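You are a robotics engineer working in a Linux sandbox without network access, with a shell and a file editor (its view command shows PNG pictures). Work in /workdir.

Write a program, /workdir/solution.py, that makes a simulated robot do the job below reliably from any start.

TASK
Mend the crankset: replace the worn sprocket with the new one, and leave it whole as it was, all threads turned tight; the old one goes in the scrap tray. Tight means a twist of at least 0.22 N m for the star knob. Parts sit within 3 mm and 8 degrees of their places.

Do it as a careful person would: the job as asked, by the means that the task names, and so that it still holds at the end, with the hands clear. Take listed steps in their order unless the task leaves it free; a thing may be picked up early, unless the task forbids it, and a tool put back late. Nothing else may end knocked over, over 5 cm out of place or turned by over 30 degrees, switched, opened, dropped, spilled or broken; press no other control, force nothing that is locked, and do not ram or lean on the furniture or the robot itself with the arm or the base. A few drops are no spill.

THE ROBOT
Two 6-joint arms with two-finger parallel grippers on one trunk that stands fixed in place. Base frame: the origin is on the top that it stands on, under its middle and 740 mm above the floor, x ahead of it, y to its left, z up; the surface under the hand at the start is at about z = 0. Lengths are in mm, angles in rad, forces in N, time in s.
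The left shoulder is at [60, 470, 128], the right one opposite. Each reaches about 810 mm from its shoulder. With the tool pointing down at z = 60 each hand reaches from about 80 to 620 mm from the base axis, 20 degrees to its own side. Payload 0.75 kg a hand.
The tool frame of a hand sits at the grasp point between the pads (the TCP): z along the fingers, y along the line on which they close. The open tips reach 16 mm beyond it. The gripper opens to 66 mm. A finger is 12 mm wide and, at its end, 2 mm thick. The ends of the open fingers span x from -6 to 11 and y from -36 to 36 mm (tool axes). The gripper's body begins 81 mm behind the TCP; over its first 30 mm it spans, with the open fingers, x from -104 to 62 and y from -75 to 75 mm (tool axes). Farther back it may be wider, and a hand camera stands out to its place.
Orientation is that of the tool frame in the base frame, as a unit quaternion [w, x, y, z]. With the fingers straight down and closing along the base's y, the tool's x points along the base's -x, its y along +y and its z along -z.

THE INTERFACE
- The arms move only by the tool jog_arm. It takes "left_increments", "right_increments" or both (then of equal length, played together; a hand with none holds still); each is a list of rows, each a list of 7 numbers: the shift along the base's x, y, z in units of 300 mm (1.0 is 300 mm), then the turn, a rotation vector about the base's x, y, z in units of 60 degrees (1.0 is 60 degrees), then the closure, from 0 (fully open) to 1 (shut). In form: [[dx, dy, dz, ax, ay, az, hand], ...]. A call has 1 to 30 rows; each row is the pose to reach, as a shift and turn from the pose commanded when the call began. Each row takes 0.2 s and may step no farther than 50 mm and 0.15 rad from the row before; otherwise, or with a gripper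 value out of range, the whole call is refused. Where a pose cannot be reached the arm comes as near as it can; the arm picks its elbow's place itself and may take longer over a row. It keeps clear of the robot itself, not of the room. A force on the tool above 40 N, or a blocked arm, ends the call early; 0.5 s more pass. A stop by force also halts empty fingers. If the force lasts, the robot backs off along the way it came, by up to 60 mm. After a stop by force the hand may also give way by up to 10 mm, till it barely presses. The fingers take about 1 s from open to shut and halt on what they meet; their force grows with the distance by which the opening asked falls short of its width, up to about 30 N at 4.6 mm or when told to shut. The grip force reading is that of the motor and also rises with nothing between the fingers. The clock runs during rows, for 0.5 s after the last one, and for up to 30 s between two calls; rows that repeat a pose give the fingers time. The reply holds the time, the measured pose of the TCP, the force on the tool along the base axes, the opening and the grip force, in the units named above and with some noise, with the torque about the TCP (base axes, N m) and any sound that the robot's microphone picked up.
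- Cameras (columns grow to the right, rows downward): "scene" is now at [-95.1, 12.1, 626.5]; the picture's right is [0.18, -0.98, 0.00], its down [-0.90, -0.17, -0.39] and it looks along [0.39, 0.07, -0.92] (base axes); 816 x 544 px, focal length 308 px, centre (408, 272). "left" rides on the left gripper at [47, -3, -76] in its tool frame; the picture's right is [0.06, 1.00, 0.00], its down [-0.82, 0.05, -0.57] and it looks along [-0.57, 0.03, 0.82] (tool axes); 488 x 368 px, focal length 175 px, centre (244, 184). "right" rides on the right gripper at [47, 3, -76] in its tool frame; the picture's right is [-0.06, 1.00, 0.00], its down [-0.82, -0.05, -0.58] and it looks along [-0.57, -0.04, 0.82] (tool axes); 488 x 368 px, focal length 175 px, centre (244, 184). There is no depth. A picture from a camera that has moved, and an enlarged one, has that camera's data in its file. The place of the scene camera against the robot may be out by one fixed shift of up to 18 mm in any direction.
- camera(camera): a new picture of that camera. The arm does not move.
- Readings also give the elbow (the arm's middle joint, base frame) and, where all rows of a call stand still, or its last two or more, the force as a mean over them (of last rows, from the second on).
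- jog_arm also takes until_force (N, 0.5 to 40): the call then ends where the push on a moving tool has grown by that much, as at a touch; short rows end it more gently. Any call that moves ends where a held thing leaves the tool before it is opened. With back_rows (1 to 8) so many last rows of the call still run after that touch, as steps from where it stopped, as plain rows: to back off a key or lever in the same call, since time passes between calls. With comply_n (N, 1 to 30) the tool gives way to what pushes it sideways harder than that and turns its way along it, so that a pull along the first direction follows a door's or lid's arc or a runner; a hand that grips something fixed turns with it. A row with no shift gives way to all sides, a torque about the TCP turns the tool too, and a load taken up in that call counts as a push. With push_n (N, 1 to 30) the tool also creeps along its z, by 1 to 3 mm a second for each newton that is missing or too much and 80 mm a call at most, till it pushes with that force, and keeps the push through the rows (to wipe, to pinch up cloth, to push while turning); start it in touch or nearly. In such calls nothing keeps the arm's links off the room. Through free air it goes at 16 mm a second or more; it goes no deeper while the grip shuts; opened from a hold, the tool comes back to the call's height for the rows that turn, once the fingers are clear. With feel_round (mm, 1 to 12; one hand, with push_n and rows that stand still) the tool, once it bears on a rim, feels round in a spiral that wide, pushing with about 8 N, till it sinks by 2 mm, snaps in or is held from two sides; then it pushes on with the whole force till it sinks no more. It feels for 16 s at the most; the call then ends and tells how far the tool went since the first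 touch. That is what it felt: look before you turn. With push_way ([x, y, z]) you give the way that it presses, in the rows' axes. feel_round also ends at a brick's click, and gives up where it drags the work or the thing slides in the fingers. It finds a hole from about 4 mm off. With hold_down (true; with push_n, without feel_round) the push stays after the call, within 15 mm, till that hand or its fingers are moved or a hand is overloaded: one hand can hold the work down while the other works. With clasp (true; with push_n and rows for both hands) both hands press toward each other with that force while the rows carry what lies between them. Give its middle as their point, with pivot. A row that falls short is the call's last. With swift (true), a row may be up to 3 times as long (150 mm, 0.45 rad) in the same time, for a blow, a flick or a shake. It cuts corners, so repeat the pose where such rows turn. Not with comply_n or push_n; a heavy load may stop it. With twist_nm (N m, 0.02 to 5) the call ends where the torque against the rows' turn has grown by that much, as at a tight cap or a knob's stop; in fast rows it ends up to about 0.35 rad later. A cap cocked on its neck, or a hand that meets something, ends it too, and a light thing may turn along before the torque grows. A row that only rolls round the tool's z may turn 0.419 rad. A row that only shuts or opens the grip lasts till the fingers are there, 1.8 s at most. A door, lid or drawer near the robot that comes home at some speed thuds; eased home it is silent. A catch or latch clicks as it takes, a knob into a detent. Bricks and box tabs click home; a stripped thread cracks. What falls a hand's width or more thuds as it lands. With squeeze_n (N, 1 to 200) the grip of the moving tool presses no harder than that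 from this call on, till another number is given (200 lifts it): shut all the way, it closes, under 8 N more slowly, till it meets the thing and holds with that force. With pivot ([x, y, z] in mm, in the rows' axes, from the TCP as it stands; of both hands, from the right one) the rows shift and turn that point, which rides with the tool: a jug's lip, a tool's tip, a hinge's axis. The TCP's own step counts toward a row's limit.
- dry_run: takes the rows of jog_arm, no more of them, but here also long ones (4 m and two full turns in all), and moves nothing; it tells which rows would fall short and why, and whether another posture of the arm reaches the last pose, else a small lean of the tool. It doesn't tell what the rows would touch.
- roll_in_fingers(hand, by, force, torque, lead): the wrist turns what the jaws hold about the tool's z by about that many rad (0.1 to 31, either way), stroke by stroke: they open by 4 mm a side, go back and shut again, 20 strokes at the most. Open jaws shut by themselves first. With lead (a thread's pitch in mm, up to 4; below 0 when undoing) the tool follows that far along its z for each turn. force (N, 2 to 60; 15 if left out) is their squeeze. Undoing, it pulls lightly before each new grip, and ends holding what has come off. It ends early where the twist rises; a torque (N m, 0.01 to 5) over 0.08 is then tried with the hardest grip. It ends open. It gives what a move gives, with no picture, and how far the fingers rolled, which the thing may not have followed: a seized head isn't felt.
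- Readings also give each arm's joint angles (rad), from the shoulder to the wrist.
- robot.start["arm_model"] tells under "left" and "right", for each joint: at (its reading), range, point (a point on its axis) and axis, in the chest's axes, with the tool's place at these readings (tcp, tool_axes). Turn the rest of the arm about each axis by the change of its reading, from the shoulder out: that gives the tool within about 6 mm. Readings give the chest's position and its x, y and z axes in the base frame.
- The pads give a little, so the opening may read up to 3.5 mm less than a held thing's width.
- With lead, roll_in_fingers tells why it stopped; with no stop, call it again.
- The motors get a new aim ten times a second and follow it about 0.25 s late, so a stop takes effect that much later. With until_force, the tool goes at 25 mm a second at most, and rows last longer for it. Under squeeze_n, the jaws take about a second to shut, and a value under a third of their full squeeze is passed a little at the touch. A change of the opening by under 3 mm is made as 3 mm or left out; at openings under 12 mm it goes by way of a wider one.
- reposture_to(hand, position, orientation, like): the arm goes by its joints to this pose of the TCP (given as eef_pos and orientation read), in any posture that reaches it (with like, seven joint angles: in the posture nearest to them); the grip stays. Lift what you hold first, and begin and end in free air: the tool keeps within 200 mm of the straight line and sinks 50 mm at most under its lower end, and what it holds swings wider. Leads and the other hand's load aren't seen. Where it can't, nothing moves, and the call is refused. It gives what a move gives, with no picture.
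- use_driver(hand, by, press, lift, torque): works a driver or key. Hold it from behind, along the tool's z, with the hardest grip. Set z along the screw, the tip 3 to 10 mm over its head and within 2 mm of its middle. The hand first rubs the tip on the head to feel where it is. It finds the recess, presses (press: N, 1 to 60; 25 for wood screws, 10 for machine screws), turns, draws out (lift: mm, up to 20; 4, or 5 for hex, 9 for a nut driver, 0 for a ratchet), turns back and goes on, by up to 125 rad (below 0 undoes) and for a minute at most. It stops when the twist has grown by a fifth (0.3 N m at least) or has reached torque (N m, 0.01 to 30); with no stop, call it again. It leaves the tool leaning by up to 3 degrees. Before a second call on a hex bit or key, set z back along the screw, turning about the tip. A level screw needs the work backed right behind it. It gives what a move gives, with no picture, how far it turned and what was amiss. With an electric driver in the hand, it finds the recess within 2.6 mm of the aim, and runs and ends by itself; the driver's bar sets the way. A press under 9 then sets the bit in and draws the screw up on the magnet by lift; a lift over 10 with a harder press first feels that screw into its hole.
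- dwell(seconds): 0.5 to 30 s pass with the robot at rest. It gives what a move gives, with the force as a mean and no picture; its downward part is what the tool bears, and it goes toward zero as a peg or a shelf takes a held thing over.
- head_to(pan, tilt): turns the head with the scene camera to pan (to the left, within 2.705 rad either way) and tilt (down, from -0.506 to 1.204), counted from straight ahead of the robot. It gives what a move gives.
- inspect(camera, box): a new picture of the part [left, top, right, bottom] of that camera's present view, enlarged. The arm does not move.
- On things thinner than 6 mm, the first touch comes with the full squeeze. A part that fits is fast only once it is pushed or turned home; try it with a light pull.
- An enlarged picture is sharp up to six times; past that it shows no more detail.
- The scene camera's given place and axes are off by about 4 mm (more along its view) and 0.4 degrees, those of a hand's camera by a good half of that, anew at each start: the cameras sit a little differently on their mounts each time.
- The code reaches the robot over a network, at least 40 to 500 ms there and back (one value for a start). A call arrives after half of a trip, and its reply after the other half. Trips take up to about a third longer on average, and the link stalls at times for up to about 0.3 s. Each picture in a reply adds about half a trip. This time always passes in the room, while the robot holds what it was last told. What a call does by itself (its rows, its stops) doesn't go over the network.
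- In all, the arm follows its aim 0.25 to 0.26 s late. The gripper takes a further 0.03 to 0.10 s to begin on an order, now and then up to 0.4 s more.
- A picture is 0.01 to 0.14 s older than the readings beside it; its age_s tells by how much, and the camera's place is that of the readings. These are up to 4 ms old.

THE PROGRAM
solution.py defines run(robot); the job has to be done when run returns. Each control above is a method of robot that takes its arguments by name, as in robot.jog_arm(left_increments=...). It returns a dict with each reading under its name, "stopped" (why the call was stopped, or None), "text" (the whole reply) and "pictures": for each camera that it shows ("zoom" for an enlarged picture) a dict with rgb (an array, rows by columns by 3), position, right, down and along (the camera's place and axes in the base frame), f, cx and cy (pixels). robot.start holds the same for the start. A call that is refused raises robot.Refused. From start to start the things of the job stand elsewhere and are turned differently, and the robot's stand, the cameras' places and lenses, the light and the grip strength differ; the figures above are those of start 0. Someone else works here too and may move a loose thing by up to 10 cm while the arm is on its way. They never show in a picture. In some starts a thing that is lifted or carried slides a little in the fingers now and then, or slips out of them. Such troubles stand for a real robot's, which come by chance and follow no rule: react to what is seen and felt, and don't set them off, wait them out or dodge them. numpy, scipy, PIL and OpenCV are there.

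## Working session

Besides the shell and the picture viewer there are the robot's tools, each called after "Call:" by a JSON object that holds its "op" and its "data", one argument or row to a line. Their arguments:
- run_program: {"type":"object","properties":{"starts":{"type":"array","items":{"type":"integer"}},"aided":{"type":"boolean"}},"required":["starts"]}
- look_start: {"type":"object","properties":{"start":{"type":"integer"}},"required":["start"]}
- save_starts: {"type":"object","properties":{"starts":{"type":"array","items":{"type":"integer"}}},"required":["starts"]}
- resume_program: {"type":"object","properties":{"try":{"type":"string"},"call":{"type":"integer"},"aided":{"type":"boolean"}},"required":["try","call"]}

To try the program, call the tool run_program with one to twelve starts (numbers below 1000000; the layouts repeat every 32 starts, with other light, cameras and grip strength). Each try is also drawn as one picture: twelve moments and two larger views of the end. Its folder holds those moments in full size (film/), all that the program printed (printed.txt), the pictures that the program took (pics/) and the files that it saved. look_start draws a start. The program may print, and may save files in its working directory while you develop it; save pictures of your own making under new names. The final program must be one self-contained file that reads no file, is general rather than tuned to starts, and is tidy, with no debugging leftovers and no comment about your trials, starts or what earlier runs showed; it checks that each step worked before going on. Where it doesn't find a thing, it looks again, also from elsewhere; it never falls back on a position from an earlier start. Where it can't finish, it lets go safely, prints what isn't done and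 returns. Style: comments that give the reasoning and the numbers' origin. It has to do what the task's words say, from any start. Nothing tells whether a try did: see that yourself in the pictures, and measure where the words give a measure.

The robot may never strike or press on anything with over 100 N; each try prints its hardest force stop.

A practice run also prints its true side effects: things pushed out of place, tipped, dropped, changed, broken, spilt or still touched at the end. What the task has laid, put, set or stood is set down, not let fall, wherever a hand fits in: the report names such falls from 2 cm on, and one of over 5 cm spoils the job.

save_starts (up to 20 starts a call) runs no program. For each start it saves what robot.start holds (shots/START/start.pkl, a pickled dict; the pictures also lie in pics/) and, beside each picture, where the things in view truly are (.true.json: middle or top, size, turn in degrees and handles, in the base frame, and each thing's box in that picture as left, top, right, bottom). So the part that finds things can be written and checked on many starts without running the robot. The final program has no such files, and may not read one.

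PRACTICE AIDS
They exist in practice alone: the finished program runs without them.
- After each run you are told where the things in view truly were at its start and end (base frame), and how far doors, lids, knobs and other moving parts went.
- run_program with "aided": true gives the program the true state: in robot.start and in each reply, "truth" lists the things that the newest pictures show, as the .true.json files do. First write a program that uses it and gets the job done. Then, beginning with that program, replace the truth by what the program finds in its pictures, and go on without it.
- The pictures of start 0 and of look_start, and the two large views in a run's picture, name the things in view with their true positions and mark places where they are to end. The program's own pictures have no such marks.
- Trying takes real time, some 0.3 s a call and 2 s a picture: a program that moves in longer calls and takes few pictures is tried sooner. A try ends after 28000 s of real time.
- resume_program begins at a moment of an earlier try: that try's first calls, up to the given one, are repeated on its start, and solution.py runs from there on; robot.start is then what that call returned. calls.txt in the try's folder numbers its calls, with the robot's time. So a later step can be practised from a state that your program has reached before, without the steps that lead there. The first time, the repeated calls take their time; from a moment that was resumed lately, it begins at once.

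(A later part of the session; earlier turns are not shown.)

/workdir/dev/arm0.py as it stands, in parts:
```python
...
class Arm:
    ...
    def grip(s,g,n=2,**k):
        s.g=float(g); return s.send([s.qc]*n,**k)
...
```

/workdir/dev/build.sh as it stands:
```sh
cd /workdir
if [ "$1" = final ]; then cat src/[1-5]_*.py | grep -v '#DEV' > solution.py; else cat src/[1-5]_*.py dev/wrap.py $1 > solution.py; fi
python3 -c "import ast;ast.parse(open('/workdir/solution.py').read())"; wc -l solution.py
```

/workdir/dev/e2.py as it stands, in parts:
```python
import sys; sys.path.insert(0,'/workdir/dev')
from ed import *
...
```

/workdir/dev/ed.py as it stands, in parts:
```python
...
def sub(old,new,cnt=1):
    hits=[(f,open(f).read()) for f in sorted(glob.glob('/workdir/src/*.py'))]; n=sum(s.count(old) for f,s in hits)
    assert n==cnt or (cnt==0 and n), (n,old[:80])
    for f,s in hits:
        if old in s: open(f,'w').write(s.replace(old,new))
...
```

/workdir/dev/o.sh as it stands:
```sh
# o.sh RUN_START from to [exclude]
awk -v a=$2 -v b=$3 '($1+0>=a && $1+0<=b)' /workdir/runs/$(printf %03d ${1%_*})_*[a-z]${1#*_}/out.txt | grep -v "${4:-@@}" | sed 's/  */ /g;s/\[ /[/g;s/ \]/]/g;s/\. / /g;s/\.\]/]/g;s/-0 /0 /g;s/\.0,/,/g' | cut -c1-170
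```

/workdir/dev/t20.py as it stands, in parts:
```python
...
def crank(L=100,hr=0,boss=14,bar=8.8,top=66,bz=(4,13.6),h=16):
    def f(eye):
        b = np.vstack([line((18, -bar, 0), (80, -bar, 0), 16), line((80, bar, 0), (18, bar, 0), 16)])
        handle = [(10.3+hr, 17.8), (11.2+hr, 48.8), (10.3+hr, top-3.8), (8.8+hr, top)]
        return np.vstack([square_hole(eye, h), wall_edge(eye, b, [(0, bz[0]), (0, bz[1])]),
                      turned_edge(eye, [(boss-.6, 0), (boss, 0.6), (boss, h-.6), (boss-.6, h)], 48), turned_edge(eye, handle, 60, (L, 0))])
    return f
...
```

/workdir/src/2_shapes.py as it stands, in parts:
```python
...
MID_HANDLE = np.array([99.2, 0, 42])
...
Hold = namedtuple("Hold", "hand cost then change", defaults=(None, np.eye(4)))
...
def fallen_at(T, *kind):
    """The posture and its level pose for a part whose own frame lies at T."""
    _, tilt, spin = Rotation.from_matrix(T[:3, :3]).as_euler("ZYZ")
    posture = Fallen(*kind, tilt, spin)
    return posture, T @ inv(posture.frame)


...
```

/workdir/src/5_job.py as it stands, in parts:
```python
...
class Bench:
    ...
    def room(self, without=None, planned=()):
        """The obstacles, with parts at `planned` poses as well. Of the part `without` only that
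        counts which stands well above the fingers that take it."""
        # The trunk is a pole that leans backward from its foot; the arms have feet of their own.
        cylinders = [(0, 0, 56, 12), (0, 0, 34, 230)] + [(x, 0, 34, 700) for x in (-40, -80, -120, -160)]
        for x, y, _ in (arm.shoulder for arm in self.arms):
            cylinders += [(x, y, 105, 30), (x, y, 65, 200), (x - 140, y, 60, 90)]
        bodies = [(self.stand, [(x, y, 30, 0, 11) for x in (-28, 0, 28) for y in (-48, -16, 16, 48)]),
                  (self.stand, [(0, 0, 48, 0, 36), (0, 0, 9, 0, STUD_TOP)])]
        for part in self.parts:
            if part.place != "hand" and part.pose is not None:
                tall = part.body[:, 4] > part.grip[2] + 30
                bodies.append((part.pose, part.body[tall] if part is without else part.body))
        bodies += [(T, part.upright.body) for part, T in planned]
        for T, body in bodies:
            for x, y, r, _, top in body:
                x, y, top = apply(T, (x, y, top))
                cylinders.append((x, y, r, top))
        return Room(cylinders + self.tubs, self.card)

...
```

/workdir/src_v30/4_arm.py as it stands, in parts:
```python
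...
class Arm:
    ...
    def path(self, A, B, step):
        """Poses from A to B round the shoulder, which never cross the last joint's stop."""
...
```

```bash
cd /workdir && cat src/2_shapes.py
```

```text
# ------------------------------------------------------------------------------ shapes
# An outline is an array of edge points, one row (x, y, z, tangent) each, in the frame of
# its thing and as seen from the point `eye`. A part's frame has its origin under the
# middle of its hole. The stand's frame lies on the bench under the shaft, x along the crank.

DISC = 53.0         # top of the mounted sprocket's disc over the bench
SHOULDER = 104.0    # top of the square shaft
STUD_TOP = 115.0    # top of the M8 stud on it
PITCH = 1.25        # of an M8 thread
HOLE = 6.3          # half the width of the parts' square holes
TRAY_FLOOR = 4.0


def ring(radius, z, n, centre=(0, 0)):
    a = (np.arange(n) + 0.5) * 2 * np.pi / n
    return np.column_stack([centre[0] + radius * np.cos(a), centre[1] + radius * np.sin(a),
                            np.full(n, z), -np.sin(a), np.cos(a), np.zeros(n)])


def around(T, radius, height):
    """Points on both rims of an upright cylinder that stands at the pose T."""
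    return apply(T, np.vstack([ring(radius, z, 16)[:, :3] for z in (0, height)]))


def line(a, b, n, margin=0.08):
    a, b = np.array(a, float), np.array(b, float)
    t = np.linspace(margin, 1 - margin, n)[:, None]
    return np.hstack([a + t * (b - a), np.tile((b - a) / norm(b - a), (n, 1))])


def rectangle(half_x, half_y, z, n, margin=0.15):
    c = [(half_x, -half_y, z), (half_x, half_y, z), (-half_x, half_y, z), (-half_x, -half_y, z)]
    return np.vstack([line(c[i - 1], c[i], n, margin) for i in range(4)])


def polar_curve(radius, angles):
    def points(a):
        return np.column_stack([radius(a) * np.cos(a), radius(a) * np.sin(a), 0 * a])
    tangents = points(angles + 1e-4) - points(angles - 1e-4)
    return np.hstack([points(angles), tangents / norm(tangents, axis=1, keepdims=True)])


def wall_edge(eye, plan, profile):
    """Silhouette of a wall with an anticlockwise ground plan and a profile of (inset, z)."""
    outward = np.column_stack([plan[:, 4], -plan[:, 3]])
    inset, z = np.array(profile, float).T
    offset = ((plan[:, :2] - eye[:2]) * outward).sum(1)
    k = ((offset[:, None] - inset) / (eye[2] - z)).argmax(1)
    return np.column_stack([plan[:, :2] - outward * inset[k, None], z[k], plan[:, 3:]])


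def turned(profile, centre=(0, 0)):
    """Corner points of a turned body with a profile of (radius, z)."""
    return np.vstack([ring(r, z, 72, centre)[:, :3] for r, z in profile])


def silhouette(eye, solids, n):
    """The joint outline of convex solids, given by their corners, with up to n points on each."""
    basis = np.linalg.svd(solids[0].mean(0, keepdims=True) - eye)[2]

    def flat(points):
        rays = (points - eye) @ basis.T
        return np.float32(1000 * rays[:, 1:] / rays[:, :1])
    hulls = [points[cv2.convexHull(flat(points), returnPoints=False).ravel()] for points in solids]
    edges = []
    for hull in hulls:
        loop = np.vstack([hull, hull[:1]])
        length = np.r_[0, np.cumsum(norm(np.diff(flat(loop), axis=0), axis=1))]
        places = (np.arange(n) / n + [[-0.005], [0], [0.005]]) % 1 * length[-1]
        behind, points, ahead = np.dstack([np.interp(places, length, c) for c in loop.T])
        others = [flat(other) for other in hulls if other is not hull]
        seen = [all(cv2.pointPolygonTest(other, p, False) < 0 for other in others)
                for p in flat(points).tolist()]
        edges.append(np.hstack([points, (ahead - behind) / norm(ahead - behind, axis=1)[:, None]])[seen])
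    return np.vstack(edges)


def unhidden(eye, edges, cylinders):
    """The edge points that none of the upright cylinders (x, y, r, bottom, top) covers."""
    rays = eye - edges[:, :3]
    slope = rays[:, :2] / rays[:, 2:]
    seen = np.ones(len(edges), bool)
    for x, y, r, bottom, top in cylinders:
        low, high = np.maximum(bottom - edges[:, 2], 0.2), top - edges[:, 2]
        offset = edges[:, :2] - [x, y]
        rise = np.clip(-(offset * slope).sum(1) / ((slope ** 2).sum(1) + 1e-9), low, high)
        seen &= (high <= low) | (norm(offset + slope * rise[:, None], axis=1) > r)
    return edges[seen]


def square_hole(eye, height):
    """The hole's upper rim and as much of the lower one as shows through it."""
    lower = rectangle(HOLE, HOLE, 0, 8)
    at_top = lower[:, :2] + height / eye[2] * (eye[:2] - lower[:, :2])
    return np.vstack([rectangle(HOLE, HOLE, height, 10), lower[(abs(at_top) < HOLE - 0.4).all(1)]])


STAR = polar_curve(lambda a: 20.1 + 1.76 * np.cos(6 * a), np.arange(-7, 83) * np.pi / 45)
STAR_PROFILE = [(3.1, 10.9), (0, 13.8), (0, 24.9), (3.9, 28)]
# Each two opposite lobes of the knob make one convex solid.
LOBES = [np.vstack([STAR.reshape(2, 3, 15, 6)[:, k, :, :3].reshape(-1, 3) * (1 - inset / 20) + [0, 0, z]
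                    for inset, z in STAR_PROFILE]) for k in range(3)]
STEM = turned([(10.3, 0), (11, 0.7), (11, 14)])
SPACER = turned([(12.2, 0), (13.05, 0.9), (13.05, 17.1), (12.2, 18)])
BOSS = turned([(13.2, 0), (13.8, 0.6), (13.8, 15.4), (13.2, 16)])
BAR = np.array([(x, y, z) for x in (5, 108.5) for y in (-8.6, 8.6) for z in (4.4, 13)])
MID_HANDLE = np.array([99.2, 0, 42])
HANDLE = turned([(10.7, 18.6), (11.9, 49.2), (11, 63.9), (9.6, 66)], MID_HANDLE)


def knob_outline(eye):
    return wall_edge(eye, STAR, STAR_PROFILE)


def spacer_outline(eye):
    face = ring(12.2, 18, 48)
    return np.vstack([square_hole(eye, 18), silhouette(eye, [SPACER], 56), face[face[:, :2] @ eye[:2] > 0]])


def crank_outline(eye):
    bar = np.vstack([line((18, -8.6, 0), (80, -8.6, 0), 16), line((80, 8.6, 0), (18, 8.6, 0), 16)])
    return np.vstack([square_hole(eye, 16), wall_edge(eye, bar, [(0, 4.4), (0, 13)]),
                      silhouette(eye, [BOSS], 48), silhouette(eye, [HANDLE], 60)])


def sprocket_outline(eye):
    """What both sprockets share: the hub and four round holes in the 3 mm disc."""
    holes = np.vstack([ring(7.55, 0, 20, (x, y)) for x in (-22.1, 22.1) for y in (-22.1, 22.1)])
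    holes = wall_edge(eye, holes * [1, 1, 1, -1, -1, 1], [(0, 0), (0, 3)])
    return np.vstack([unhidden(eye, holes, [(0, 0, 17, 0, 21)]),
                      rectangle(HOLE, HOLE, 21, 10), ring(15.7, 20.6, 24)])


def new_sprocket_outline(eye):
    def radius(angle):
        from_tip = abs(wrap(angle * 12 / np.pi, 1))     # in pitches; there are 24 teeth
        return np.interp(from_tip, [0, 0.04, 0.29, 0.5], [52.5, 52.5, 46.4, 45.4])
    on_teeth = (np.arange(24)[:, None] + [-0.24, -0.15, 0.15, 0.24, 0.5]).ravel() * np.pi / 12
    return np.vstack([sprocket_outline(eye),
                      wall_edge(eye, polar_curve(radius, on_teeth), [(0, 0), (0, 3)])])


def tray_outline(eye):
    return rectangle(75, 80, 32, 40, 0.05)      # from above its floor, that is just the rim


def finger_outline(gap):
    """The fingertips' edges in the tool frame."""
    g = gap / 2
    corners = np.array([(10.1, g + 13.2, -4), (6, g + 4.7, 16), (6, g, 16), (-3.1, g, 16),
                        (-10.8, g + 2.2, -4)])
    return np.vstack([line(c[i], c[i + 1], 15)
                      for c in (corners, corners * [1, -1, 1]) for i in (0, 2, 3)])


# A way to grip: the hand's pose about the grip point, and how much clearance in mm it is
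# worth to avoid it. With `then`, it only serves to lay the part down again in that posture,
# whose frame is at `change` in that of the present one.
Hold = namedtuple("Hold", "hand cost then change", defaults=(None, np.eye(4)))


class Posture:
    """How a part looks and is held when it stands upright."""

    def __init__(self, outline, body, period, colour, grip=(0, 0, 0), width=0):
        self.outline = outline
        self.body = np.array(body, float)   # upright cylinders (x, y, r, bottom, top)
        self.period = period                # the turn after which it looks the same
        self.colour = colour                # its colour patch: name, radius, place on the part
        self.grip = np.array(grip, float)   # where the TCP goes
        self.width = width                  # between the fingers
        self.round = period < np.pi         # whether they may close on it from any side
        self.frame = np.eye(4)              # the part's own frame in that of the posture
        # A leaning or reversed hand still gets at a part that lies close to the robot.
        self.holds = []
        for yaw in np.arange(0, 24, 1 if self.round else 12) * np.pi / 12:
            for lean in (0, 0.3, -0.3):
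                hand, askew = pose(yaw=yaw) @ leaning(lean) @ downward(0, 0), abs(wrap(yaw, period))
                odd = lean or askew > 2
                self.holds.append(Hold(hand, 25 + 20 * abs(lean), self) if odd else Hold(hand, 4 * askew))

    def settle(self, T):
        """The posture and level pose for which a fit T, which may lean a little, stands."""
        return self, pose(apply(T, self.grip), yaw=yaw_of(T)) @ pose(-self.grip)


class Fallen(Posture):
    """The same for a part that has fallen over, in a level frame on the bench under its point
    `middle`: it is turned by `spin` about its own axis, then tipped toward +x."""

    def __init__(self, upright, solids, middle, width, tilt, spin=0.0, righted=None):
        self.kind = upright, solids, middle, width
        frame = leaning(tilt) @ pose(yaw=spin) @ inv(pose(middle))
        frame = raised(frame, -apply(frame, np.vstack(solids))[:, 2].min())
        solids, body = [apply(frame, points) for points in solids], []
        for x, y, r, bottom, top in upright.body:
            points = around(frame @ pose([x, y, bottom]), r, top - bottom)
            centre = points.mean(0)[:2]
            body.append((*centre, norm(points[:, :2] - centre, axis=1).max(), 0, points[:, 2].max()))
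        colour, radius, patch = upright.colour
        # The knob on its head shows the same six lobes as upright; its bore tells the two apart.
        copies, bore = (6, [ring(4.3, 28, 50)]) if tilt > 3 else (1, [])
        super().__init__(lambda eye: np.vstack([silhouette(eye, solids, 60), *bore]), body,
                         2 * np.pi / copies, (colour, radius, apply(frame, patch)),
                         apply(frame, middle), width)
        self.round, self.frame = False, frame
        # The hand takes it leaning one way and sets it down leaning the other. Its body stays
        # 15 mm off the bench at 40 degrees toward its long side and 50 toward the camera.
        righted = righted or upright
        turn, back = tilt - tilt_of(righted.frame), (0, 0, max(20 - self.grip[2], 0))
        self.holds = []
        for side in (pose(yaw=k * self.period) for k in range(copies)):
            change = side @ frame @ inv(righted.frame)
            for yaw, share, cost in ((0, 4 / 9, 0), (np.pi, 5 / 9, 3)):
                hand = downward(back, yaw)
                self.holds += [Hold(side @ leaning(share * turn) @ hand, cost, righted, change),
                               Hold(side @ hand, 14, self, side)]

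    def settle(self, T):
        return super().settle(T) if self.period < np.pi else fallen_at(T @ self.frame, *self.kind)


def fallen_at(T, *kind):
    """The posture and its level pose for a part whose own frame lies at T."""
    _, tilt, spin = Rotation.from_matrix(T[:3, :3]).as_euler("ZYZ")
    posture = Fallen(*kind, tilt, spin)
    return posture, T @ inv(posture.frame)


class Part:
    """A loose thing and where it is now. It has the attributes of its present posture."""

    def __init__(self, name, seat, *postures):
        self.name = name
        self.seat = seat                    # height of its underside on the shaft
        self.postures = postures            # in the order in which they are tried on a picture
        self.posture = self.upright = next(p for p in postures if not isinstance(p, Fallen))
        self.pose = None
        self.spot = None                    # a free place for it on the bench
        self.place = "bench"                # or "shaft", "hand", "tray"

    def __getattr__(self, name):
        return getattr(self.posture, name)

    def fills(self, gap):
        """Whether shut fingers with this opening hold the part; their pads give by about 1 mm."""
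        return abs(gap + 1 - self.width) < 4

    def turns(self, T, sweep=2 * np.pi):
        """The pose T turned in steps over the sweep, as far as that makes it look different."""
        step = 1.6 / max(norm(self.body[:, :2], axis=1) / 2 + self.body[:, 2])     # 1.6 mm at its rim
        n = round(min(sweep, self.period) / step / 2)
        return [T @ pose(yaw=k * step) for k in range(-n, n + 1)]

    def surroundings(self, T, margin):
        """Points round the part at the pose T, to frame it in a picture."""
        return np.vstack([around(T @ pose([x, y, bottom]), r + margin, top - bottom)
                          for x, y, r, bottom, top in self.body])


def make_parts():
    """Knob, crank, spacer, worn and new sprocket, tray.

    The fingertips reach 16 mm beyond the TCP, so these grips leave them 2 to 5 mm over the
    bench or the sprocket's disc. The crank is held by its bar, near its centre of mass.
    """
    knob = Posture(knob_outline, [(0, 0, 22, 13, 28), (0, 0, 11, 0, 13)], np.pi / 3,
                   ("red", 19, (0, 0, 22)), (0, 0, 21), 41)
    bar = [(x, 0, 11, 3, 14) for x in range(20, 95, 10)]
    crank = Posture(crank_outline, [(0, 0, 14, 0, 16), (100, 0, 12, 3, 66), *bar], 2 * np.pi,
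                    ("yellow", 11, (100, 0, 45)), (50, 0, 19), 18)
    spacer = Posture(spacer_outline, [(0, 0, 13, 0, 18)], np.pi / 2,
                     ("yellow", 12, (0, 0, 12)), (0, 0, 19), 26)
    worn, new = [Posture(outline, [(0, 0, 52, 0, 3), (0, 0, 16, 0, 21)], np.pi / 2,
                         (colour, 46, (0, 0, 3)), (0, 0, 22), 32)
                 for outline, colour in ((sprocket_outline, "rust"), (new_sprocket_outline, "steel"))]
    walls = [(x, y, 6, 0, 32) for x, y in rectangle(72, 77, 0, 16, 0)[:, :2]]
    # A knob that has fallen lies on its rim, on rim and stem (about 0.9 rad), or on its head.
    by_lobes = knob, [STEM, *LOBES], (0, 0, 20), 41
    on_side = [Fallen(*by_lobes, tilt, k * np.pi / 12) for tilt in (np.pi / 2, 0.9) for k in range(4)]
    return (Part("star knob", 105, Fallen(*by_lobes, np.pi, righted=on_side[0]), knob, *on_side),
            Part("crank", 89, crank),
            Part("spacer", 71, spacer, Fallen(spacer, [SPACER], (0, 0, 11), 26, np.pi / 2)),
            Part("worn sprocket", 50, worn), Part("new sprocket", 50, new),
            Part("scrap tray", 0, Posture(tray_outline, walls, np.pi, ("red", 74, (0, 0, 16)))))


def outline_on_shaft(part, z):
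    """A part's outline at height z on the shaft, without what the shaft hides."""
    shaft = [(0, 0, 6.2, 0, SHOULDER - z), (0, 0, 4.2, 0, STUD_TOP - z)]
    return lambda eye: unhidden(eye, part.outline(eye), shaft)


def stand_outline(stack):
    """Outline of the stand with these parts on its shaft: its plate and the sprocket's holes."""
    bearing = [(0, 0, 30, 8, 36), (0, 34, 14, 8, 22), (0, -34, 14, 8, 22), (0, 0, 9, 8, STUD_TOP)]
    covers = bearing + [c + [0, 0, 1, p.seat, p.seat] for p in stack for c in p.body]
    edges = [rectangle(50, 70, 8, 40, 0.02)]
    if stack:
        edges += [ring(7.3, DISC, 14, (x, y)) for x in (-22, 22) for y in (-22, 22)]
    return lambda eye: unhidden(eye, np.vstack(edges), covers)
```

```bash
cd /workdir && ls runs | tail -12; cat dev/x_lift.py; bash dev/o.sh 31_2 0 10000 | tail -30
```

```text
030_start21
030_start26
030_start3
030_start4
031_start13
031_start16
031_start18
031_start2
031_start21
031_start26
031_start3
031_start5

# ---- slips injected early in a lift off the shaft (development only)
DONE = set(); RNG = []
send0 = Arm.send
def send(self, aims):
    if not RNG: RNG.append(np.random.default_rng(int(abs(self.q).sum() * 1e6)))
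    p = self.part
    if p and p.name in WHICH and p.name not in DONE:
        lift = RNG[0].uniform(22, 30)
        up = [k for k, a in enumerate(aims) if (self.hand(a - self.band[:, 0]) @ self.in_hand)[2, 3] > p.seat + lift + 4]
        if up:
            DONE.add(p.name); send0(self, aims[:up[0] + 1]); note('INJECT', p.name, self.held()[:3, 3])
            self.closure = 1 - (self.gap + 6) / 66; send0(self, [self.aim] * 2)
            self.closure = 1.0; self.aim_known = False
            return send0(self, [self.aim] * 2)
    return send0(self, aims)
Arm.send = send
WHICH = ('crank', 'spacer')
prepare0 = Job.prepare
def prepare(self):
    prepare0(self); self.steps = self.steps[:3] + self.steps[5:7]
Job.prepare = prepare
175 reach 1 [-0.2 -0.1 -0.9 0.1 -0.1 -0.3] [0 -1 3]
176 shut crank 17.2 [-2 -1 1]
177 INJECT crank [56.2 238.5 116.3]
179 LOST crank [105.7 238.5 136.9]
181 travel [295 470 315] 79.0 z 315.0 2 12 12
186 aim [2.2 -2 0] [[5 -7.9 7.9 -3 -15.4 3.9]
 [3 16.4 7.9 2.2 3.5 3.3]]
186 travel [106 239 168] -0.0 z 317.0 2 12 12
189 shaft crank [-2.1 -0.2 13.4 -3.1 -0.6 2.9] 0.49 T[170, 253, 61.0],-50,88
189 travel [295 470 315] 78.0 z 315.0 2 12 12
192 spot crank 0 [81.1 279.2 -3.4] -23.0 0.36
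192 spot crank 88 [185.6 250 3.1] 2.0 0.88
192 == remove crank
192 Traceback (most recent call last):
 File "solution.py", line 1932, in run
 job.work()
 ~~~~~~~~^^
 File "solution.py", line 1909, in work
 if step(part):
 ~~~~^^^^^^
 File "solution.py", line 1787, in remove
 self.pick_up(self.main, part)
 ~~~~~~~~~~~~^^^^^^^^^^^^^^^^^
 File "solution.py", line 1535, in pick_up
 hold, H = self.hold_for(arm, part)
 ~~~~~~~~~~~~~^^^^^^^^^^^
 File "solution.py", line 1433, in hold_for
 raise GiveUp(f"the {part.name} lies where the hand cannot get at it")
<run_path>.GiveUp: the crank lies where the hand cannot get at it
```

```bash
cd /workdir && grep -n "def fit_tumbled" -A32 src/3_vision.py; grep -n "on_handle" -B6 -A8 src_v30/2_shapes.py | head -60; bash dev/o.sh 31_21 0 10000 | grep -A6 "LOST" | tail -12;  bash dev/o.sh 31_16 0 10000 | grep  "spot crank" | tail -12
```

```text
150:def fit_tumbled(view, crank, place):
151-    """Fit a crank that lies anyhow: first its handle, which shows at `place`, then the turn about
152-    that. Give the posture, its pose and the share of points that match."""
153-    def fit(solids, guesses, reach, lean):
154-        def outline(eye):
155-            return silhouette(eye, solids, 60)
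156-        T = search(view, outline, [T @ pose(-MID_HANDLE) for T in guesses], reach)
157-        middle, tilt = apply(T, MID_HANDLE), min(tilt_of(T), np.pi / 2)
158-        height = 38 * np.cos(tilt) + 12 * np.sin(tilt)      # with the handle's foot on the bench
159-        T = pose(view.in_line(middle, height) - middle) @ T
160-        return refine(view, outline, T, [3, 3, 3, lean, lean, 0.15], pivot=MID_HANDLE, widest=12)
161-    solids, spins = [HANDLE, BOSS, BAR], np.arange(-1.8, 1.8, 0.04)
162-    fits = [fit([HANDLE], [pose(view.in_line(place, 20), yaw=yaw) @ leaning(tilt) for yaw in yaws], 20, 0.05)
163-            for tilt, yaws in product((0.6, 1.1, 1.54), np.arange(64).reshape(4, -1) * np.pi / 32)]
164-    for likeliest in (6, 2):
165-        fits = [fit(solids, [T @ pose(MID_HANDLE, yaw=spin) for spin in spins], 3, 0.15)
166-                for T, _ in sorted(fits, key=lambda fit: -fit[1])[:likeliest]]
167-    T, quality = max(fits, key=lambda fit: fit[1])
168-    return *fallen_at(T, crank.upright, solids, MID_HANDLE, 23), quality
169-
170-
171-# Maps of the bench have a cell every 3 mm and cover all that the arms reach from above.
172-CELL = 3.0
173-GRID = np.stack(np.meshgrid(np.arange(-330, 570, CELL), np.arange(-660, 660, CELL), indexing="ij"), -1)
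174-
175-
176-def cell_of(xy):
177-    index = np.round((np.asarray(xy)[..., :2] - GRID[0, 0]) / CELL).astype(int)
178-    index = np.clip(index, 0, np.array(GRID.shape[:2]) - 1)
179-    return index[..., 0], index[..., 1]
180-
181-
182-def disc(radius):
262-    # A knob that has fallen lies on its rim, on rim and stem (about 0.9 rad), or on its head.
263-    by_lobes = knob, [STEM, *LOBES], (0, 0, 20), 41
264-    on_side = [Fallen(*by_lobes, tilt, k * np.pi / 12) for tilt in (np.pi / 2, 0.9) for k in range(4)]
265-    # A crank that has fallen lies on its side, or stands on its handle with the bar up. Then only
266-    # the leaning hand with its camera underneath keeps clear of the boss.
267-    flat = [Fallen(crank, [BOSS, BAR, HANDLE], (99.2, 0, 42), 23, 1.54, s * np.pi / 2) for s in (1, -1)]
268:    on_handle = Fallen(crank, [BOSS, BAR, HANDLE], (44, 0, 17), 18, 1.52)
269:    on_handle.holds = on_handle.holds[2:3]
270-    return (Part("star knob", 105, Fallen(*by_lobes, np.pi, righted=on_side[0]), knob, *on_side),
271:            Part("crank", 89, crank, *flat, on_handle),
272-            Part("spacer", 71, spacer, Fallen(spacer, [SPACER], (0, 0, 11), 26, np.pi / 2)),
273-            Part("worn sprocket", 50, worn), Part("new sprocket", 50, new),
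274-            Part("scrap tray", 0, Posture(tray_outline, walls, np.pi, ("red", 74, (0, 0, 16)))))
275-
276-
277-def outline_on_shaft(part, z):
278-    """A part's outline at height z on the shaft, without what the shaft hides."""
279-    shaft = [(0, 0, 6.2, 0, SHOULDER - z), (0, 0, 4.2, 0, STUD_TOP - z)]
196 LOST crank [97.6 -141.3 135.1]
198 travel [295 -470 315] 97.0 z 315.0 2 12 12
204 aim [-1 5.2 0] [[-4.6 -15.3 13.6 2.8 -18.2 5.7]
 [2.4 19.4 6.7 2.2 3.8 4.4]]
204 travel [96 -141 167] 180.0 z 319.0 2 12 12
207 shaft crank [-0.9 0.2 -11 0.4 5.1 3.4] 0.52 T[49, -136, 64.0],173,82
207 travel [295 -470 315] 96.0 z 315.0 2 12 12
188 spot crank 0 [140.1 226.8 -2.4] -66.0 0.35
188 spot crank 92 [186.6 174.9 -4.1] -123.0 0.59
189 spot crank 0 [220.5 104.7 -0.4] 127.0 0.34
189 spot crank 90 [185.4 174.1 -0.8] -126.0 0.58
190 spot crank 0 [-242.5 -103.3 1.8] 12.0 0.34
190 spot crank 67 [-163.4 -91.7 1.3] 19.0 0.34
191 spot crank 0 [-236.2 437.9 -0.5] 98.0 0.14
191 spot crank 66 [-292.5 523.7 -93.4] -2.0 0.35
```

```bash
cd /workdir && cat src/4_arm.py
```

```text
# --------------------------------------------------------------------------------- arm

JOINTS = [0, 1, 3, 4, 5, 6]     # the model lists seven, of which the third is locked
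LAST_JOINT = np.eye(6)[5]
WRIST = 200                     # from the TCP back to the wrist's pitch axis, by the arm model
ROLL_LIMIT = 2.85               # of the last joint, 0.2 rad short of its stop
# How far each joint's aim must lead before its friction gives way; refined while working.
FRICTION = np.array([2.5, 13.5, 9.0, 3.5, 6.0, 2.0]) / 1000
# Likely sizes of an arm's errors: six joint offsets, the camera's seat against the fingers
# (once measured on them), its turn in the mount, and the sag of shoulder and elbow.
ERROR_SIZES = np.r_[0.015, 0.01, 0.01, 0.03, 0.02, 0.06, 0.4, 0.2, 0.5, [0.004] * 3, 0.01, 0.01]


class Lost(Exception):
    """The part is no longer in the fingers."""


class Arm:
    """One arm with its gripper and camera.

    Paths are planned in joint angles, where friction can be allowed for, and are sent as
    the tool poses of these angles. `q` is the reading and `aim` what was last commanded.
    """

    def __init__(self, robot, side):
        self.robot, self.side = robot, side
        model, chest = robot.start["arm_model"][side], np.array(robot.start["chest position"])
        axes = np.array(model["axis"])[JOINTS]
        # The arms are mirror images. Here the last joint of both counts anticlockwise from above.
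        self.senses = np.r_[np.ones(5), np.sign(axes[5, 2])]
        self.axes = self.senses[:, None] * axes / norm(axes, axis=1, keepdims=True)
        self.points = np.array(model["point"])[JOINTS] + chest
        self.shoulder = self.points[1]
        self.q_model = self.senses * np.array(model["at"])[JOINTS]
        self.tool = pose(model["tcp"] + chest, nearest_rotation(np.transpose(model["tool_axes"])))
        self.wide = View(robot.start["pictures"][side])
        self.mount = inv(self.tool) @ self.wide.pose
        self.rest = downward([self.shoulder[0] + 235, self.shoulder[1], 315], 0)
        self.errors = np.zeros(len(ERROR_SIZES))
        self.camera_seat = np.zeros(3)      # as measured on the fingers
        self.trim = np.eye(4)               # what remains of the error at the shaft
        self.calibrated = self.aim_known = False
        self.read(robot.start)
        self.aim = self.q.copy()
        self.closure = 0.0
        # Each joint rests with aim - q within sag +- friction. These two are tracked per joint.
        self.band = np.column_stack([np.zeros(6), FRICTION])
        self.band_doubt = np.array([np.diag([w, 0.4 * w]) ** 2 for w in FRICTION])
        self.part = self.in_hand = None     # what it holds, and that part's pose in the tool frame

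    # ------------------------------------------------------------------ kinematics

    def forward(self, q):
        """The tool's nominal pose at these angles, and its Jacobian."""
        T, columns, turns = np.eye(4), [], rotation(self.axes * (q - self.q_model)[:, None])
        for R, axis, point in zip(turns, self.axes, self.points):
            columns.append((T[:3, :3] @ axis, apply(T, point)))
            T = T @ pose(point - R @ point, R)
        T = T @ self.tool
        axes, points = np.array(columns).transpose(1, 0, 2)
        return T, np.hstack([np.cross(axes, T[:3, 3] - points), axes]).T

    def inverse(self, goal, q):
        for _ in range(30):
            T, J = self.forward(q)
            miss = np.r_[goal[:3, 3] - T[:3, 3], rotvec(goal[:3, :3] @ T[:3, :3].T)]
            step = np.linalg.lstsq(J, miss, rcond=None)[0]
            q = q + step / max(1, abs(step).max() / 0.3)
            if abs(step).max() < 1e-4:
                break
        return q

    def offsets(self, q, errors):
        stretch = (norm((self.forward(q)[0][:3, 3] - self.shoulder)[:2]) - 280) / 300
        return errors[:6] + stretch * np.r_[0, errors[12:14], 0, 0, 0]

    def hand(self, q=None):
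        """Where the fingers truly are, as far as is known."""
        q = self.q if q is None else q
        return self.trim @ self.forward(q + self.offsets(q, self.errors))[0]

    def camera(self, q, errors):
        tool = self.forward(q + self.offsets(q, errors))[0]
        return self.trim @ tool @ pose(errors[6:9]) @ self.mount @ pose(axes=rotation(errors[9:12]))

    def joints_for(self, H, near):
        q = self.inverse(inv(self.trim) @ H, near + self.errors[:6])
        return q - self.offsets(q - self.errors[:6], self.errors)

    def sideways(self, q, xy, point=(0, 0, 0)):
        """Change q so that a point of the hand comes over xy, by the base and wrist joints alone.

        These two follow steps of a tenth of a millimetre; shoulder and elbow stick and jump.
        """
        q = q.copy()
        q[[0, 4]] += np.linalg.solve(self.forward(q)[1][:2, [0, 4]], xy - apply(self.hand(q), point)[:2])
        return q

    def polar(self, H):
        """A hand pose as bearing and distance from the shoulder, height, roll and lean."""
        x, y = H[:2, 3] - self.shoulder[:2]
        bearing, yaw = np.arctan2(y, x), yaw_of(H)
        lean = rotvec(H @ downward((0, 0, 0), yaw).T)
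        return np.r_[bearing, np.hypot(x, y), H[2, 3], wrap(yaw - bearing), lean]

    def path(self, A, B, step):
        """Poses from A to B round the shoulder, which never cross the last joint's stop."""
        a, b = self.polar(A), self.polar(B)
        d = b - a
        rows = max(norm([d[0] * max(a[1], b[1]), d[1], d[2]]) / step,
                   abs(d[0] + d[3]) / 0.12, norm(d[4:]) / 0.04, 1)
        poses = []
        for bearing, distance, z, roll, *lean in np.linspace(a, b, int(np.ceil(rows)) + 1)[1:]:
            xy = self.shoulder[:2] + distance * np.array([np.cos(bearing), np.sin(bearing)])
            poses.append(pose([*xy, z], rotation(lean)) @ downward((0, 0, 0), bearing + roll))
        return poses

    def ceiling(self, xy):
        """The greatest height of the TCP over xy with the hand pointing down. By the arm model
        the wrist gets 606 mm from the shoulder; 14 mm less keeps the elbow bent."""
        distance = norm(np.asarray(xy)[..., :2] - self.shoulder[:2], axis=-1)
        return self.shoulder[2] - WRIST + np.sqrt(np.maximum(592 ** 2 - distance ** 2, 0))

    def over(self, H, z):
        """The upright hand over H at height z, or as near that as it gets."""
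        return downward([*H[:2, 3], min(z, self.ceiling(H[:2, 3]))], yaw_of(H))

    def reaches(self, xy, yaw=None, z=100, spare=0.0):
        """A quick test for many upright poses at once, with `spare` rad of roll left over."""
        x, y = np.moveaxis(np.asarray(xy)[..., :2] - self.shoulder[:2], -1, 0)
        within = (np.hypot(x, y) > 105) & (self.ceiling(xy) > z)
        return within if yaw is None else within & (abs(wrap(yaw - np.arctan2(y, x))) < ROLL_LIMIT - spare)

    def can_take(self, H):
        """The full test of a pose: the wrist well away from its stops and from stretching out,
        and the robot's own word that it stays clear of its body on the way down to it."""
        bearing, _, _, roll, *_ = self.polar(H)
        above = self.joints_for(self.over(H, 220), np.r_[bearing * self.axes[0, 2], 0, 1.8, 0, 1.4, roll])
        q = self.joints_for(raised(H, -5), above)
        if not (abs(q[3]) < 1.15 and 0.4 < q[4] < 2.05 and max(abs(q[5]), abs(roll)) < ROLL_LIMIT):
            return False
        rows = self.rows([*np.linspace(self.aim, above, 9), *np.linspace(above, q, 3)])
        falling_short = self.robot.dry_run(**rows)["text"].split("(")[0]    # as in "row 3, 4 (why)"
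        return not any(row in falling_short for row in ("10", "11", "12"))

    def shape(self, gap=None, H=downward(0, 0)):
        """The hand at H, with its load, as upright cylinders (x, y, radius, bottom)."""
        g = (max(self.gap, 66 * (1 - self.closure)) if gap is None else gap) / 2
        finger = [(0, g + 3, 8, 16), (0, g + 8, 13, 2), (-5, g + 14, 20, -18), (-5, g + 30, 26, -40)]
        body = [(0, 0, 40, -55), (45, 0, 22, -62), (-45, 0, 28, -78), (-80, 0, 28, -78)]
        body += [(0, 0, 40, z) for z in (-110, -165, -220)]
        discs = [(H, disc) for disc in body + [(x, s * y, r, z) for x, y, r, z in finger for s in (1, -1)]]
        if self.part:
            discs += [(H @ self.in_hand, disc) for disc in self.part.body[:, :4]]
        cylinders = []
        for T, (x, y, r, z) in discs:
            x, y, z = apply(T, (x, y, z))
            cylinders.append((x, y, r, z - r * np.sin(tilt_of(T))))
        return cylinders

    # --------------------------------------------------------------------- sensing

    def read(self, reply):
        def reading(name):
            return np.array(reply[f"{self.side}_{name}"])
        # The tool's pose is given more finely than the joint angles, which only seed the solution.
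        axes = Rotation.from_quat(np.roll(reading("orientation"), -1)).as_matrix()
        seed = self.senses * reading("joint angles")[JOINTS]
        self.q = self.inverse(pose(reading("eef_pos"), axes), seed)
        self.twist = float(reading("wrist_torque")[2])
        self.gap = float(reading("finger_gap"))
        self.force = reading("wrist_force")  #DEV

    def look(self, points=None, past_load=False):
        """A picture of the hand's camera, enlarged to these points. The fingers are left out,
        and with `past_load` also what they hold."""
        self.wide.pose = self.camera(self.q, self.errors)
        box = None if points is None else self.wide.box_round(points)
        if box is None or box[2] - box[0] > 0.9 * self.wide.size[0]:
            view = View(self.robot.camera(camera=self.side)["pictures"][self.side])
        else:
            view = View(self.robot.inspect(camera=self.side, box=box)["pictures"]["zoom"])
        self.q = self.inverse(view.pose @ inv(self.mount), self.q)
        view.pose = self.camera(self.q, self.errors)
        g = self.gap / 2 - 0.7
        finger = np.array([(7, g, 17), (7, g + 6.5, 17), (17, g + 28, -33), (17, 90, -40),
                           (-28, 90, -50), (-29, g + 7, -50), (-3.5, g, 17)])
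        for side in (1, -1):
            view.cover(apply(self.hand(), finger * [1, side, 1]), convex=False)
        if past_load and self.part:
            view.hide(self.part, self.held())
        dev_look(self, view)  #DEV
        return view

    def held(self):
        """The pose of the part in the fingers."""
        return self.hand() @ self.in_hand

    def placing(self, spot):
        """The hand's pose that puts its part on a spot. With a round part it takes the spot's turn."""
        hand = inv(self.in_hand)
        return spot @ pose(yaw=-yaw_of(hand) * self.part.round) @ hand

    def holds_well(self):
        """The pads cover about 15 mm of a part; after a slide of half that it wants a new grip."""
        return norm(apply(self.in_hand, self.part.grip)) < 8 and np.pi - tilt_of(self.in_hand) < 0.2

    # ---------------------------------------------------------------------- moving

    def rows(self, aims):
        """These joint aims as the argument of a move."""
        start, turn, rows = self.forward(self.aim)[0], np.zeros(3), []
        for T, _ in map(self.forward, aims):
            before, turn = turn, rotvec(T[:3, :3] @ start[:3, :3].T)
            if norm(turn - before) > np.pi:     # past half a turn it has to go on the same way
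                turn *= 1 - 2 * np.pi / norm(turn)
            rows.append([*(T - start)[:3, 3] / 300, *turn * 3 / np.pi, self.closure])
        return {f"{self.side}_increments": np.array(rows).tolist()}

    def send(self, aims):
        """Play these joint aims, with rows put in where a step is too long. Tell if all were played."""
        rows, last = [], self.aim
        for aim in aims:
            step = inv(self.forward(last)[0]) @ self.forward(aim)[0]
            most = 0.4 if np.array_equal(aim[:5], last[:5]) else 0.14
            count = 1 + int(max(norm(step[:3, 3]) / 45, norm(rotvec(step)) / most))
            rows += list(np.linspace(last, aim, count + 1)[1:])
            last = aim
        for call in np.array_split(rows, (len(rows) + 29) // 30):
            reply = self.robot.jog_arm(**self.rows(call))
            self.read(reply)
            self.aim = call[-1]
            # Even a push of 40 N leaves the joints within 0.06 rad of their aims.
            cut_short = reply["stopped"] or "out of reach" in reply["text"] or \
                abs(self.aim - self.q)[:5].max() > 0.12
            if cut_short:
                note("STOPPED", reply["stopped"], [l for l in reply["text"].splitlines() if "out of" in l], self.hand()[:3, 3], (self.aim - self.q) * 1e3)  #DEV
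                self.aim, self.aim_known = self.q.copy(), False
            if self.part and (self.gap < self.part.width - 7 or "left the tool" in reply["text"]):
                raise Lost
            if cut_short:
                return False
        return True

    def follow(self, path, free=True, eagerness=8):
        """Move through these joint angles, each joint's aim leading by its friction."""
        sag, friction = self.band.T
        start = last = self.q
        lead, aims = np.clip(self.aim - self.q - sag, -friction, friction), []
        for q in path:
            lead = np.clip(lead + eagerness * (q - last), -friction, friction)
            aims.append(q + sag + lead)
            last = q
        done = self.send(aims + aims[-1:] * 2)
        if done and free:
            self.learn_band(np.sign(lead) * (abs(lead) >= friction) * (abs(self.q - start) > 0.002))
        return done

    def learn_band(self, directions):
        """A joint that has slid through free air rests at the edge of its band: a Kalman update."""
        for j, way in enumerate(directions):
            lead, (sag, friction), doubt = self.aim[j] - self.q[j], self.band[j], self.band_doubt[j]
            doubt += np.diag([0.08 * FRICTION[j], 0.03 * FRICTION[j]]) ** 2
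            if abs(lead - sag) > friction:
                way = np.sign(lead - sag)
            if way:
                row = np.array([1, way])
                gain = doubt @ row / (row @ doubt @ row + (0.1 * FRICTION[j] + 0.0003) ** 2)
                self.band[j] += gain * np.clip(lead - row @ self.band[j], -FRICTION[j], FRICTION[j])
                self.band[j, 1] = np.clip(self.band[j, 1], 0.2 * FRICTION[j], 2.5 * FRICTION[j])
                doubt -= np.outer(gain, row @ doubt)

    def move(self, *corners, step=25, free=True):
        """Go through these hand poses, at `step` mm a row."""
        here, q, path = self.hand(), self.q, []
        for corner in corners:
            path += path[-1:]               # a pause, or the lagging arm would cut the corner
            for H in self.path(here, corner, step):
                q = self.joints_for(H, q)
                path.append(q)
            here = corner
        return self.follow(path, free)

    def rise(self, by, step=10):
        H = self.hand()
        self.move(at_height(H, self.over(H, H[2, 3] + by)[2, 3]), step=step, free=False)

    def reach(self, H, within=0.8, step=10, free=True):
        """Go to H and correct until the TCP, or the held part's hole, is `within` mm sideways."""
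        point = self.in_hand[:3, 3] if self.part else (0, 0, 0)
        goal = apply(H, point)[:2]
        if norm((H - self.hand())[:3, 3]) > 3 or norm(rotvec(inv(H) @ self.hand())) > 0.02:
            if not self.move(H, step=step, free=free):
                return
        for attempt in range(6):
            change = self.joints_for(H, self.q) - self.q
            # The sticky joints are left alone when nearly right, and more so with each attempt.
            change[abs(change) < (1 + 0.5 * attempt) * np.array([0, 3, 3, 4, 0, 4]) / 1000] = 0
            if norm(apply(self.hand(), point)[:2] - goal) < within and not change[[1, 2, 3, 5]].any():
                break
            change = self.sideways(self.q + change, goal, point) - self.q
            if not self.follow([self.q + change * (abs(change) > 0.0004)], free, eagerness=100):
                break
        note("    reach", attempt, dev_err(self.hand(), H), self.force.round())  #DEV

    def lower(self, H, push=2.5):
        """Sink toward H, never aiming more than `push` mm (about 3 N each) below the hand.
        Tell whether it got there; if not, the hand stays pressing on what stopped it."""
        while True:
            z = self.hand()[2, 3]
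            if z < H[2, 3] + 1.5:
                return True
            step = min(push, z - H[2, 3] + 0.5)
            self.move(at_height(H, z - step), step=3, free=False)
            note("    lower", round(step, 1), dev_err(self.hand(), H), self.force.round())  #DEV
            if z - self.hand()[2, 3] < 0.3 * step:
                return False

    def roll(self, angle, rate=0.3):
        """Turn the last joint alone, anticlockwise seen from above, at `rate` rad a row."""
        turns = np.linspace(0, angle, int(np.ceil(abs(angle) / rate)) + 1)[1:]
        return self.send([self.aim + t * LAST_JOINT for t in [*turns, angle]])

    def open(self, gap):
        self.part, self.closure = None, max(0.0, 1 - gap / 66)
        self.send([self.aim])

    def shut(self):
        self.closure = 1.0
        self.send([self.aim] * 2)

    # ----------------------------------------------------------------- calibration

    def find_aim(self):
        """Find the commanded pose, which rows count from but no reading tells. Needs free air.

        A fading shake leaves every joint in the middle of its friction band. Of the lean that
        then remains, the part that turns with the hand is an error of `aim`; the rest is sag.
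        """
        swing = np.array([8, 25, 18, 12, 16, 8]) / 1000
        middle = np.clip(self.q[5], 1 - ROLL_LIMIT, ROLL_LIMIT - 1)
        system, leans = [], []
        for roll in (middle - 1, middle + 1):
            self.roll(roll - self.aim[5])
            self.send([self.aim + swing * (-1) ** k * (1 - k / 13) for k in range(14) for _ in range(2)])
            commanded = self.forward(self.aim)[0][:3, :3]
            system.append(np.hstack([commanded[:2, :2], np.eye(2)]))
            leans += list(rotvec(self.forward(self.q)[0][:3, :3] @ commanded.T)[:2])
        error = np.r_[np.linalg.solve(np.vstack(system), leans)[:2], 0]
        self.aim = self.inverse(self.forward(self.aim)[0] @ pose(axes=rotation(error)), self.aim)
        self.band[:, 0] = self.aim - self.q
        self.aim_known = True
        note("aim", error * 1e3, self.band.T * 1e3)  #DEV

    def seat_camera(self):
        """Measure the camera's place against the fingertips that it sees."""
        tips = finger_outline(self.gap)
        view = self.look(apply(self.hand(), np.vstack([1.2 * tips[:, :3] + [x, 0, 0] for x in (-10, 10)])))
        view.pose, view.open[3:-3, 3:-3] = self.mount, 1
        T = search(view, lambda eye: tips, [np.eye(4)], 6)
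        T, quality = refine(view, lambda eye: tips, T, [5, 5, 5, 0.001, 0.001, 0.001], widest=6)
        note("seat", -T[:3, 3], quality)  #DEV
        if quality > 0.5:
            self.errors[6:9] = self.camera_seat = -T[:3, 3]

    def calibrate(self, sightings, guess, size):
        """Fit the arm's errors to sightings (quality, q, pose in the camera's frame) of a thing
        of about that size which lies level on the bench. Give its pose and the misfit left."""
        expected = np.r_[np.zeros(6), self.camera_seat, np.zeros(9)]
        sizes = np.r_[ERROR_SIZES, 15, 15, 1, 1.8 / size]
        middle = pose([0, 0, 0.65 * size])

        def thing(x):
            return pose(x[14:17]) @ guess @ pose(yaw=x[17])

        def misses(x):
            rows = []
            for _, q, seen in sightings:    # their own scatter is 0.25 mm
                miss = inv(thing(x) @ middle) @ self.camera(q, x) @ seen @ middle
                rows += [miss[:3, 3] / 0.25, size * rotvec(miss) / 0.25]
            return np.concatenate(rows + [(x - expected) / sizes])
        x = np.r_[self.errors, np.zeros(4)]
        x = least_squares(misses, x, x_scale=sizes, loss="soft_l1", f_scale=2).x
        self.errors = x[:14]
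        note("calib", np.degrees(x[:6]), x[6:9], thing(x)[:3, 3], np.degrees(yaw_of(thing(x))).round(1), "rms", round(norm(misses(x)[:-18]) / np.sqrt(6 * len(sightings) + 1), 2))  #DEV
        return thing(x), 0.25 * norm(misses(x)[:-18]) / np.sqrt(max(6 * len(sightings), 1))


class Room:
    """The heights of all that stands on the bench, to keep the hands clear of it."""

    def __init__(self, cylinders, card):
        heights = np.where(card, 270.0, 0.0)
        heights[-1] = 700                   # a wall may stand just beyond the map's far edge
        for x, y, r, top in sorted(cylinders, key=lambda c: c[3]):
            row, column = cell_of((x, y))
            cv2.circle(heights, (int(column), int(row)), int(round(r / CELL)), round(top), -1)
        self.levels = np.unique(heights)[:-1]
        self.heights = heights  #DEV
        self.distances = np.array([distance_to(heights > level) for level in self.levels])

    def clearance(self, shape, xy=0, yaw=0, z=0):
        """Least sideways gap between a hand's cylinders and all that comes within 6 mm under them."""
        ahead = np.stack([np.cos(yaw), np.sin(yaw)], -1)
        least = np.inf
        for x, y, r, bottom in shape:
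            level = np.searchsorted(self.levels, np.clip(z + bottom - 6, 0, 600), side="right") - 1
            centre = xy + x * ahead + y * ahead[..., ::-1] * [-1, 1]
            least = np.minimum(least, self.distances[(level, *cell_of(centre))] - r)
        return least
```

```bash
cd /workdir && cp -r src src_v31 && cat dev/ed.py && cat > /tmp/e.py <<'EOF'
import sys; sys.path.insert(0,'/workdir/dev')
from ed import *
sub("""    return *fallen_at(T, crank.upright, solids, MID_HANDLE, 23), quality
""", """    # It is taken by the handle, unless it stands on that with the bar straight up.
    middle, width = ((44, 0, 17), 18) if T[2, 0] < -0.95 else (MID_HANDLE, 23)
    return *fallen_at(T, crank.upright, solids, middle, width), quality
""")
sub("""                               Hold(side @ hand, 14, self, side)]

""", """                               Hold(side @ hand, 14, self, side)]
        if self.grip[2] > 50:               # under the crank's boss, the camera has to be underneath
            self.holds = self.holds[2:3]

""")
sub("""        counts which stands well above the fingers that take it.\"\"\"""", """        counts which stands beside the fingers that take it, and well above them.\"\"\"""")
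sub("""                tall = part.body[:, 4] > part.grip[2] + 30
                bodies.append((part.pose, part.body[tall] if part is without else part.body))
""", """                x, y, z = (part.body[:, [0, 1, 4]] - part.grip).T
                bodies.append((part.pose, part.body[(z > 30) & (np.hypot(x, y) > 25) | (part is not without)]))
""")
EOF
python3 /tmp/e.py && bash dev/build.sh dev/x_lift.py
```

```text
import glob
def sub(old,new,cnt=1):
    hits=[(f,open(f).read()) for f in sorted(glob.glob('/workdir/src/*.py'))]; n=sum(s.count(old) for f,s in hits)
    assert n==cnt or (cnt==0 and n), (n,old[:80])
    for f,s in hits:
        if old in s: open(f,'w').write(s.replace(old,new))
def block(start,end,new):
    hits=[(f,open(f).read()) for f in sorted(glob.glob('/workdir/src/*.py'))]; hits=[h for h in hits if start in h[1]]; assert len(hits)==1 and hits[0][1].count(start)==1,start
    f,s=hits[0]; i=s.index(start); j=s.index(end,i+1) if end else len(s); open(f,'w').write(s[:i]+new+s[j:])
2008 solution.py
```

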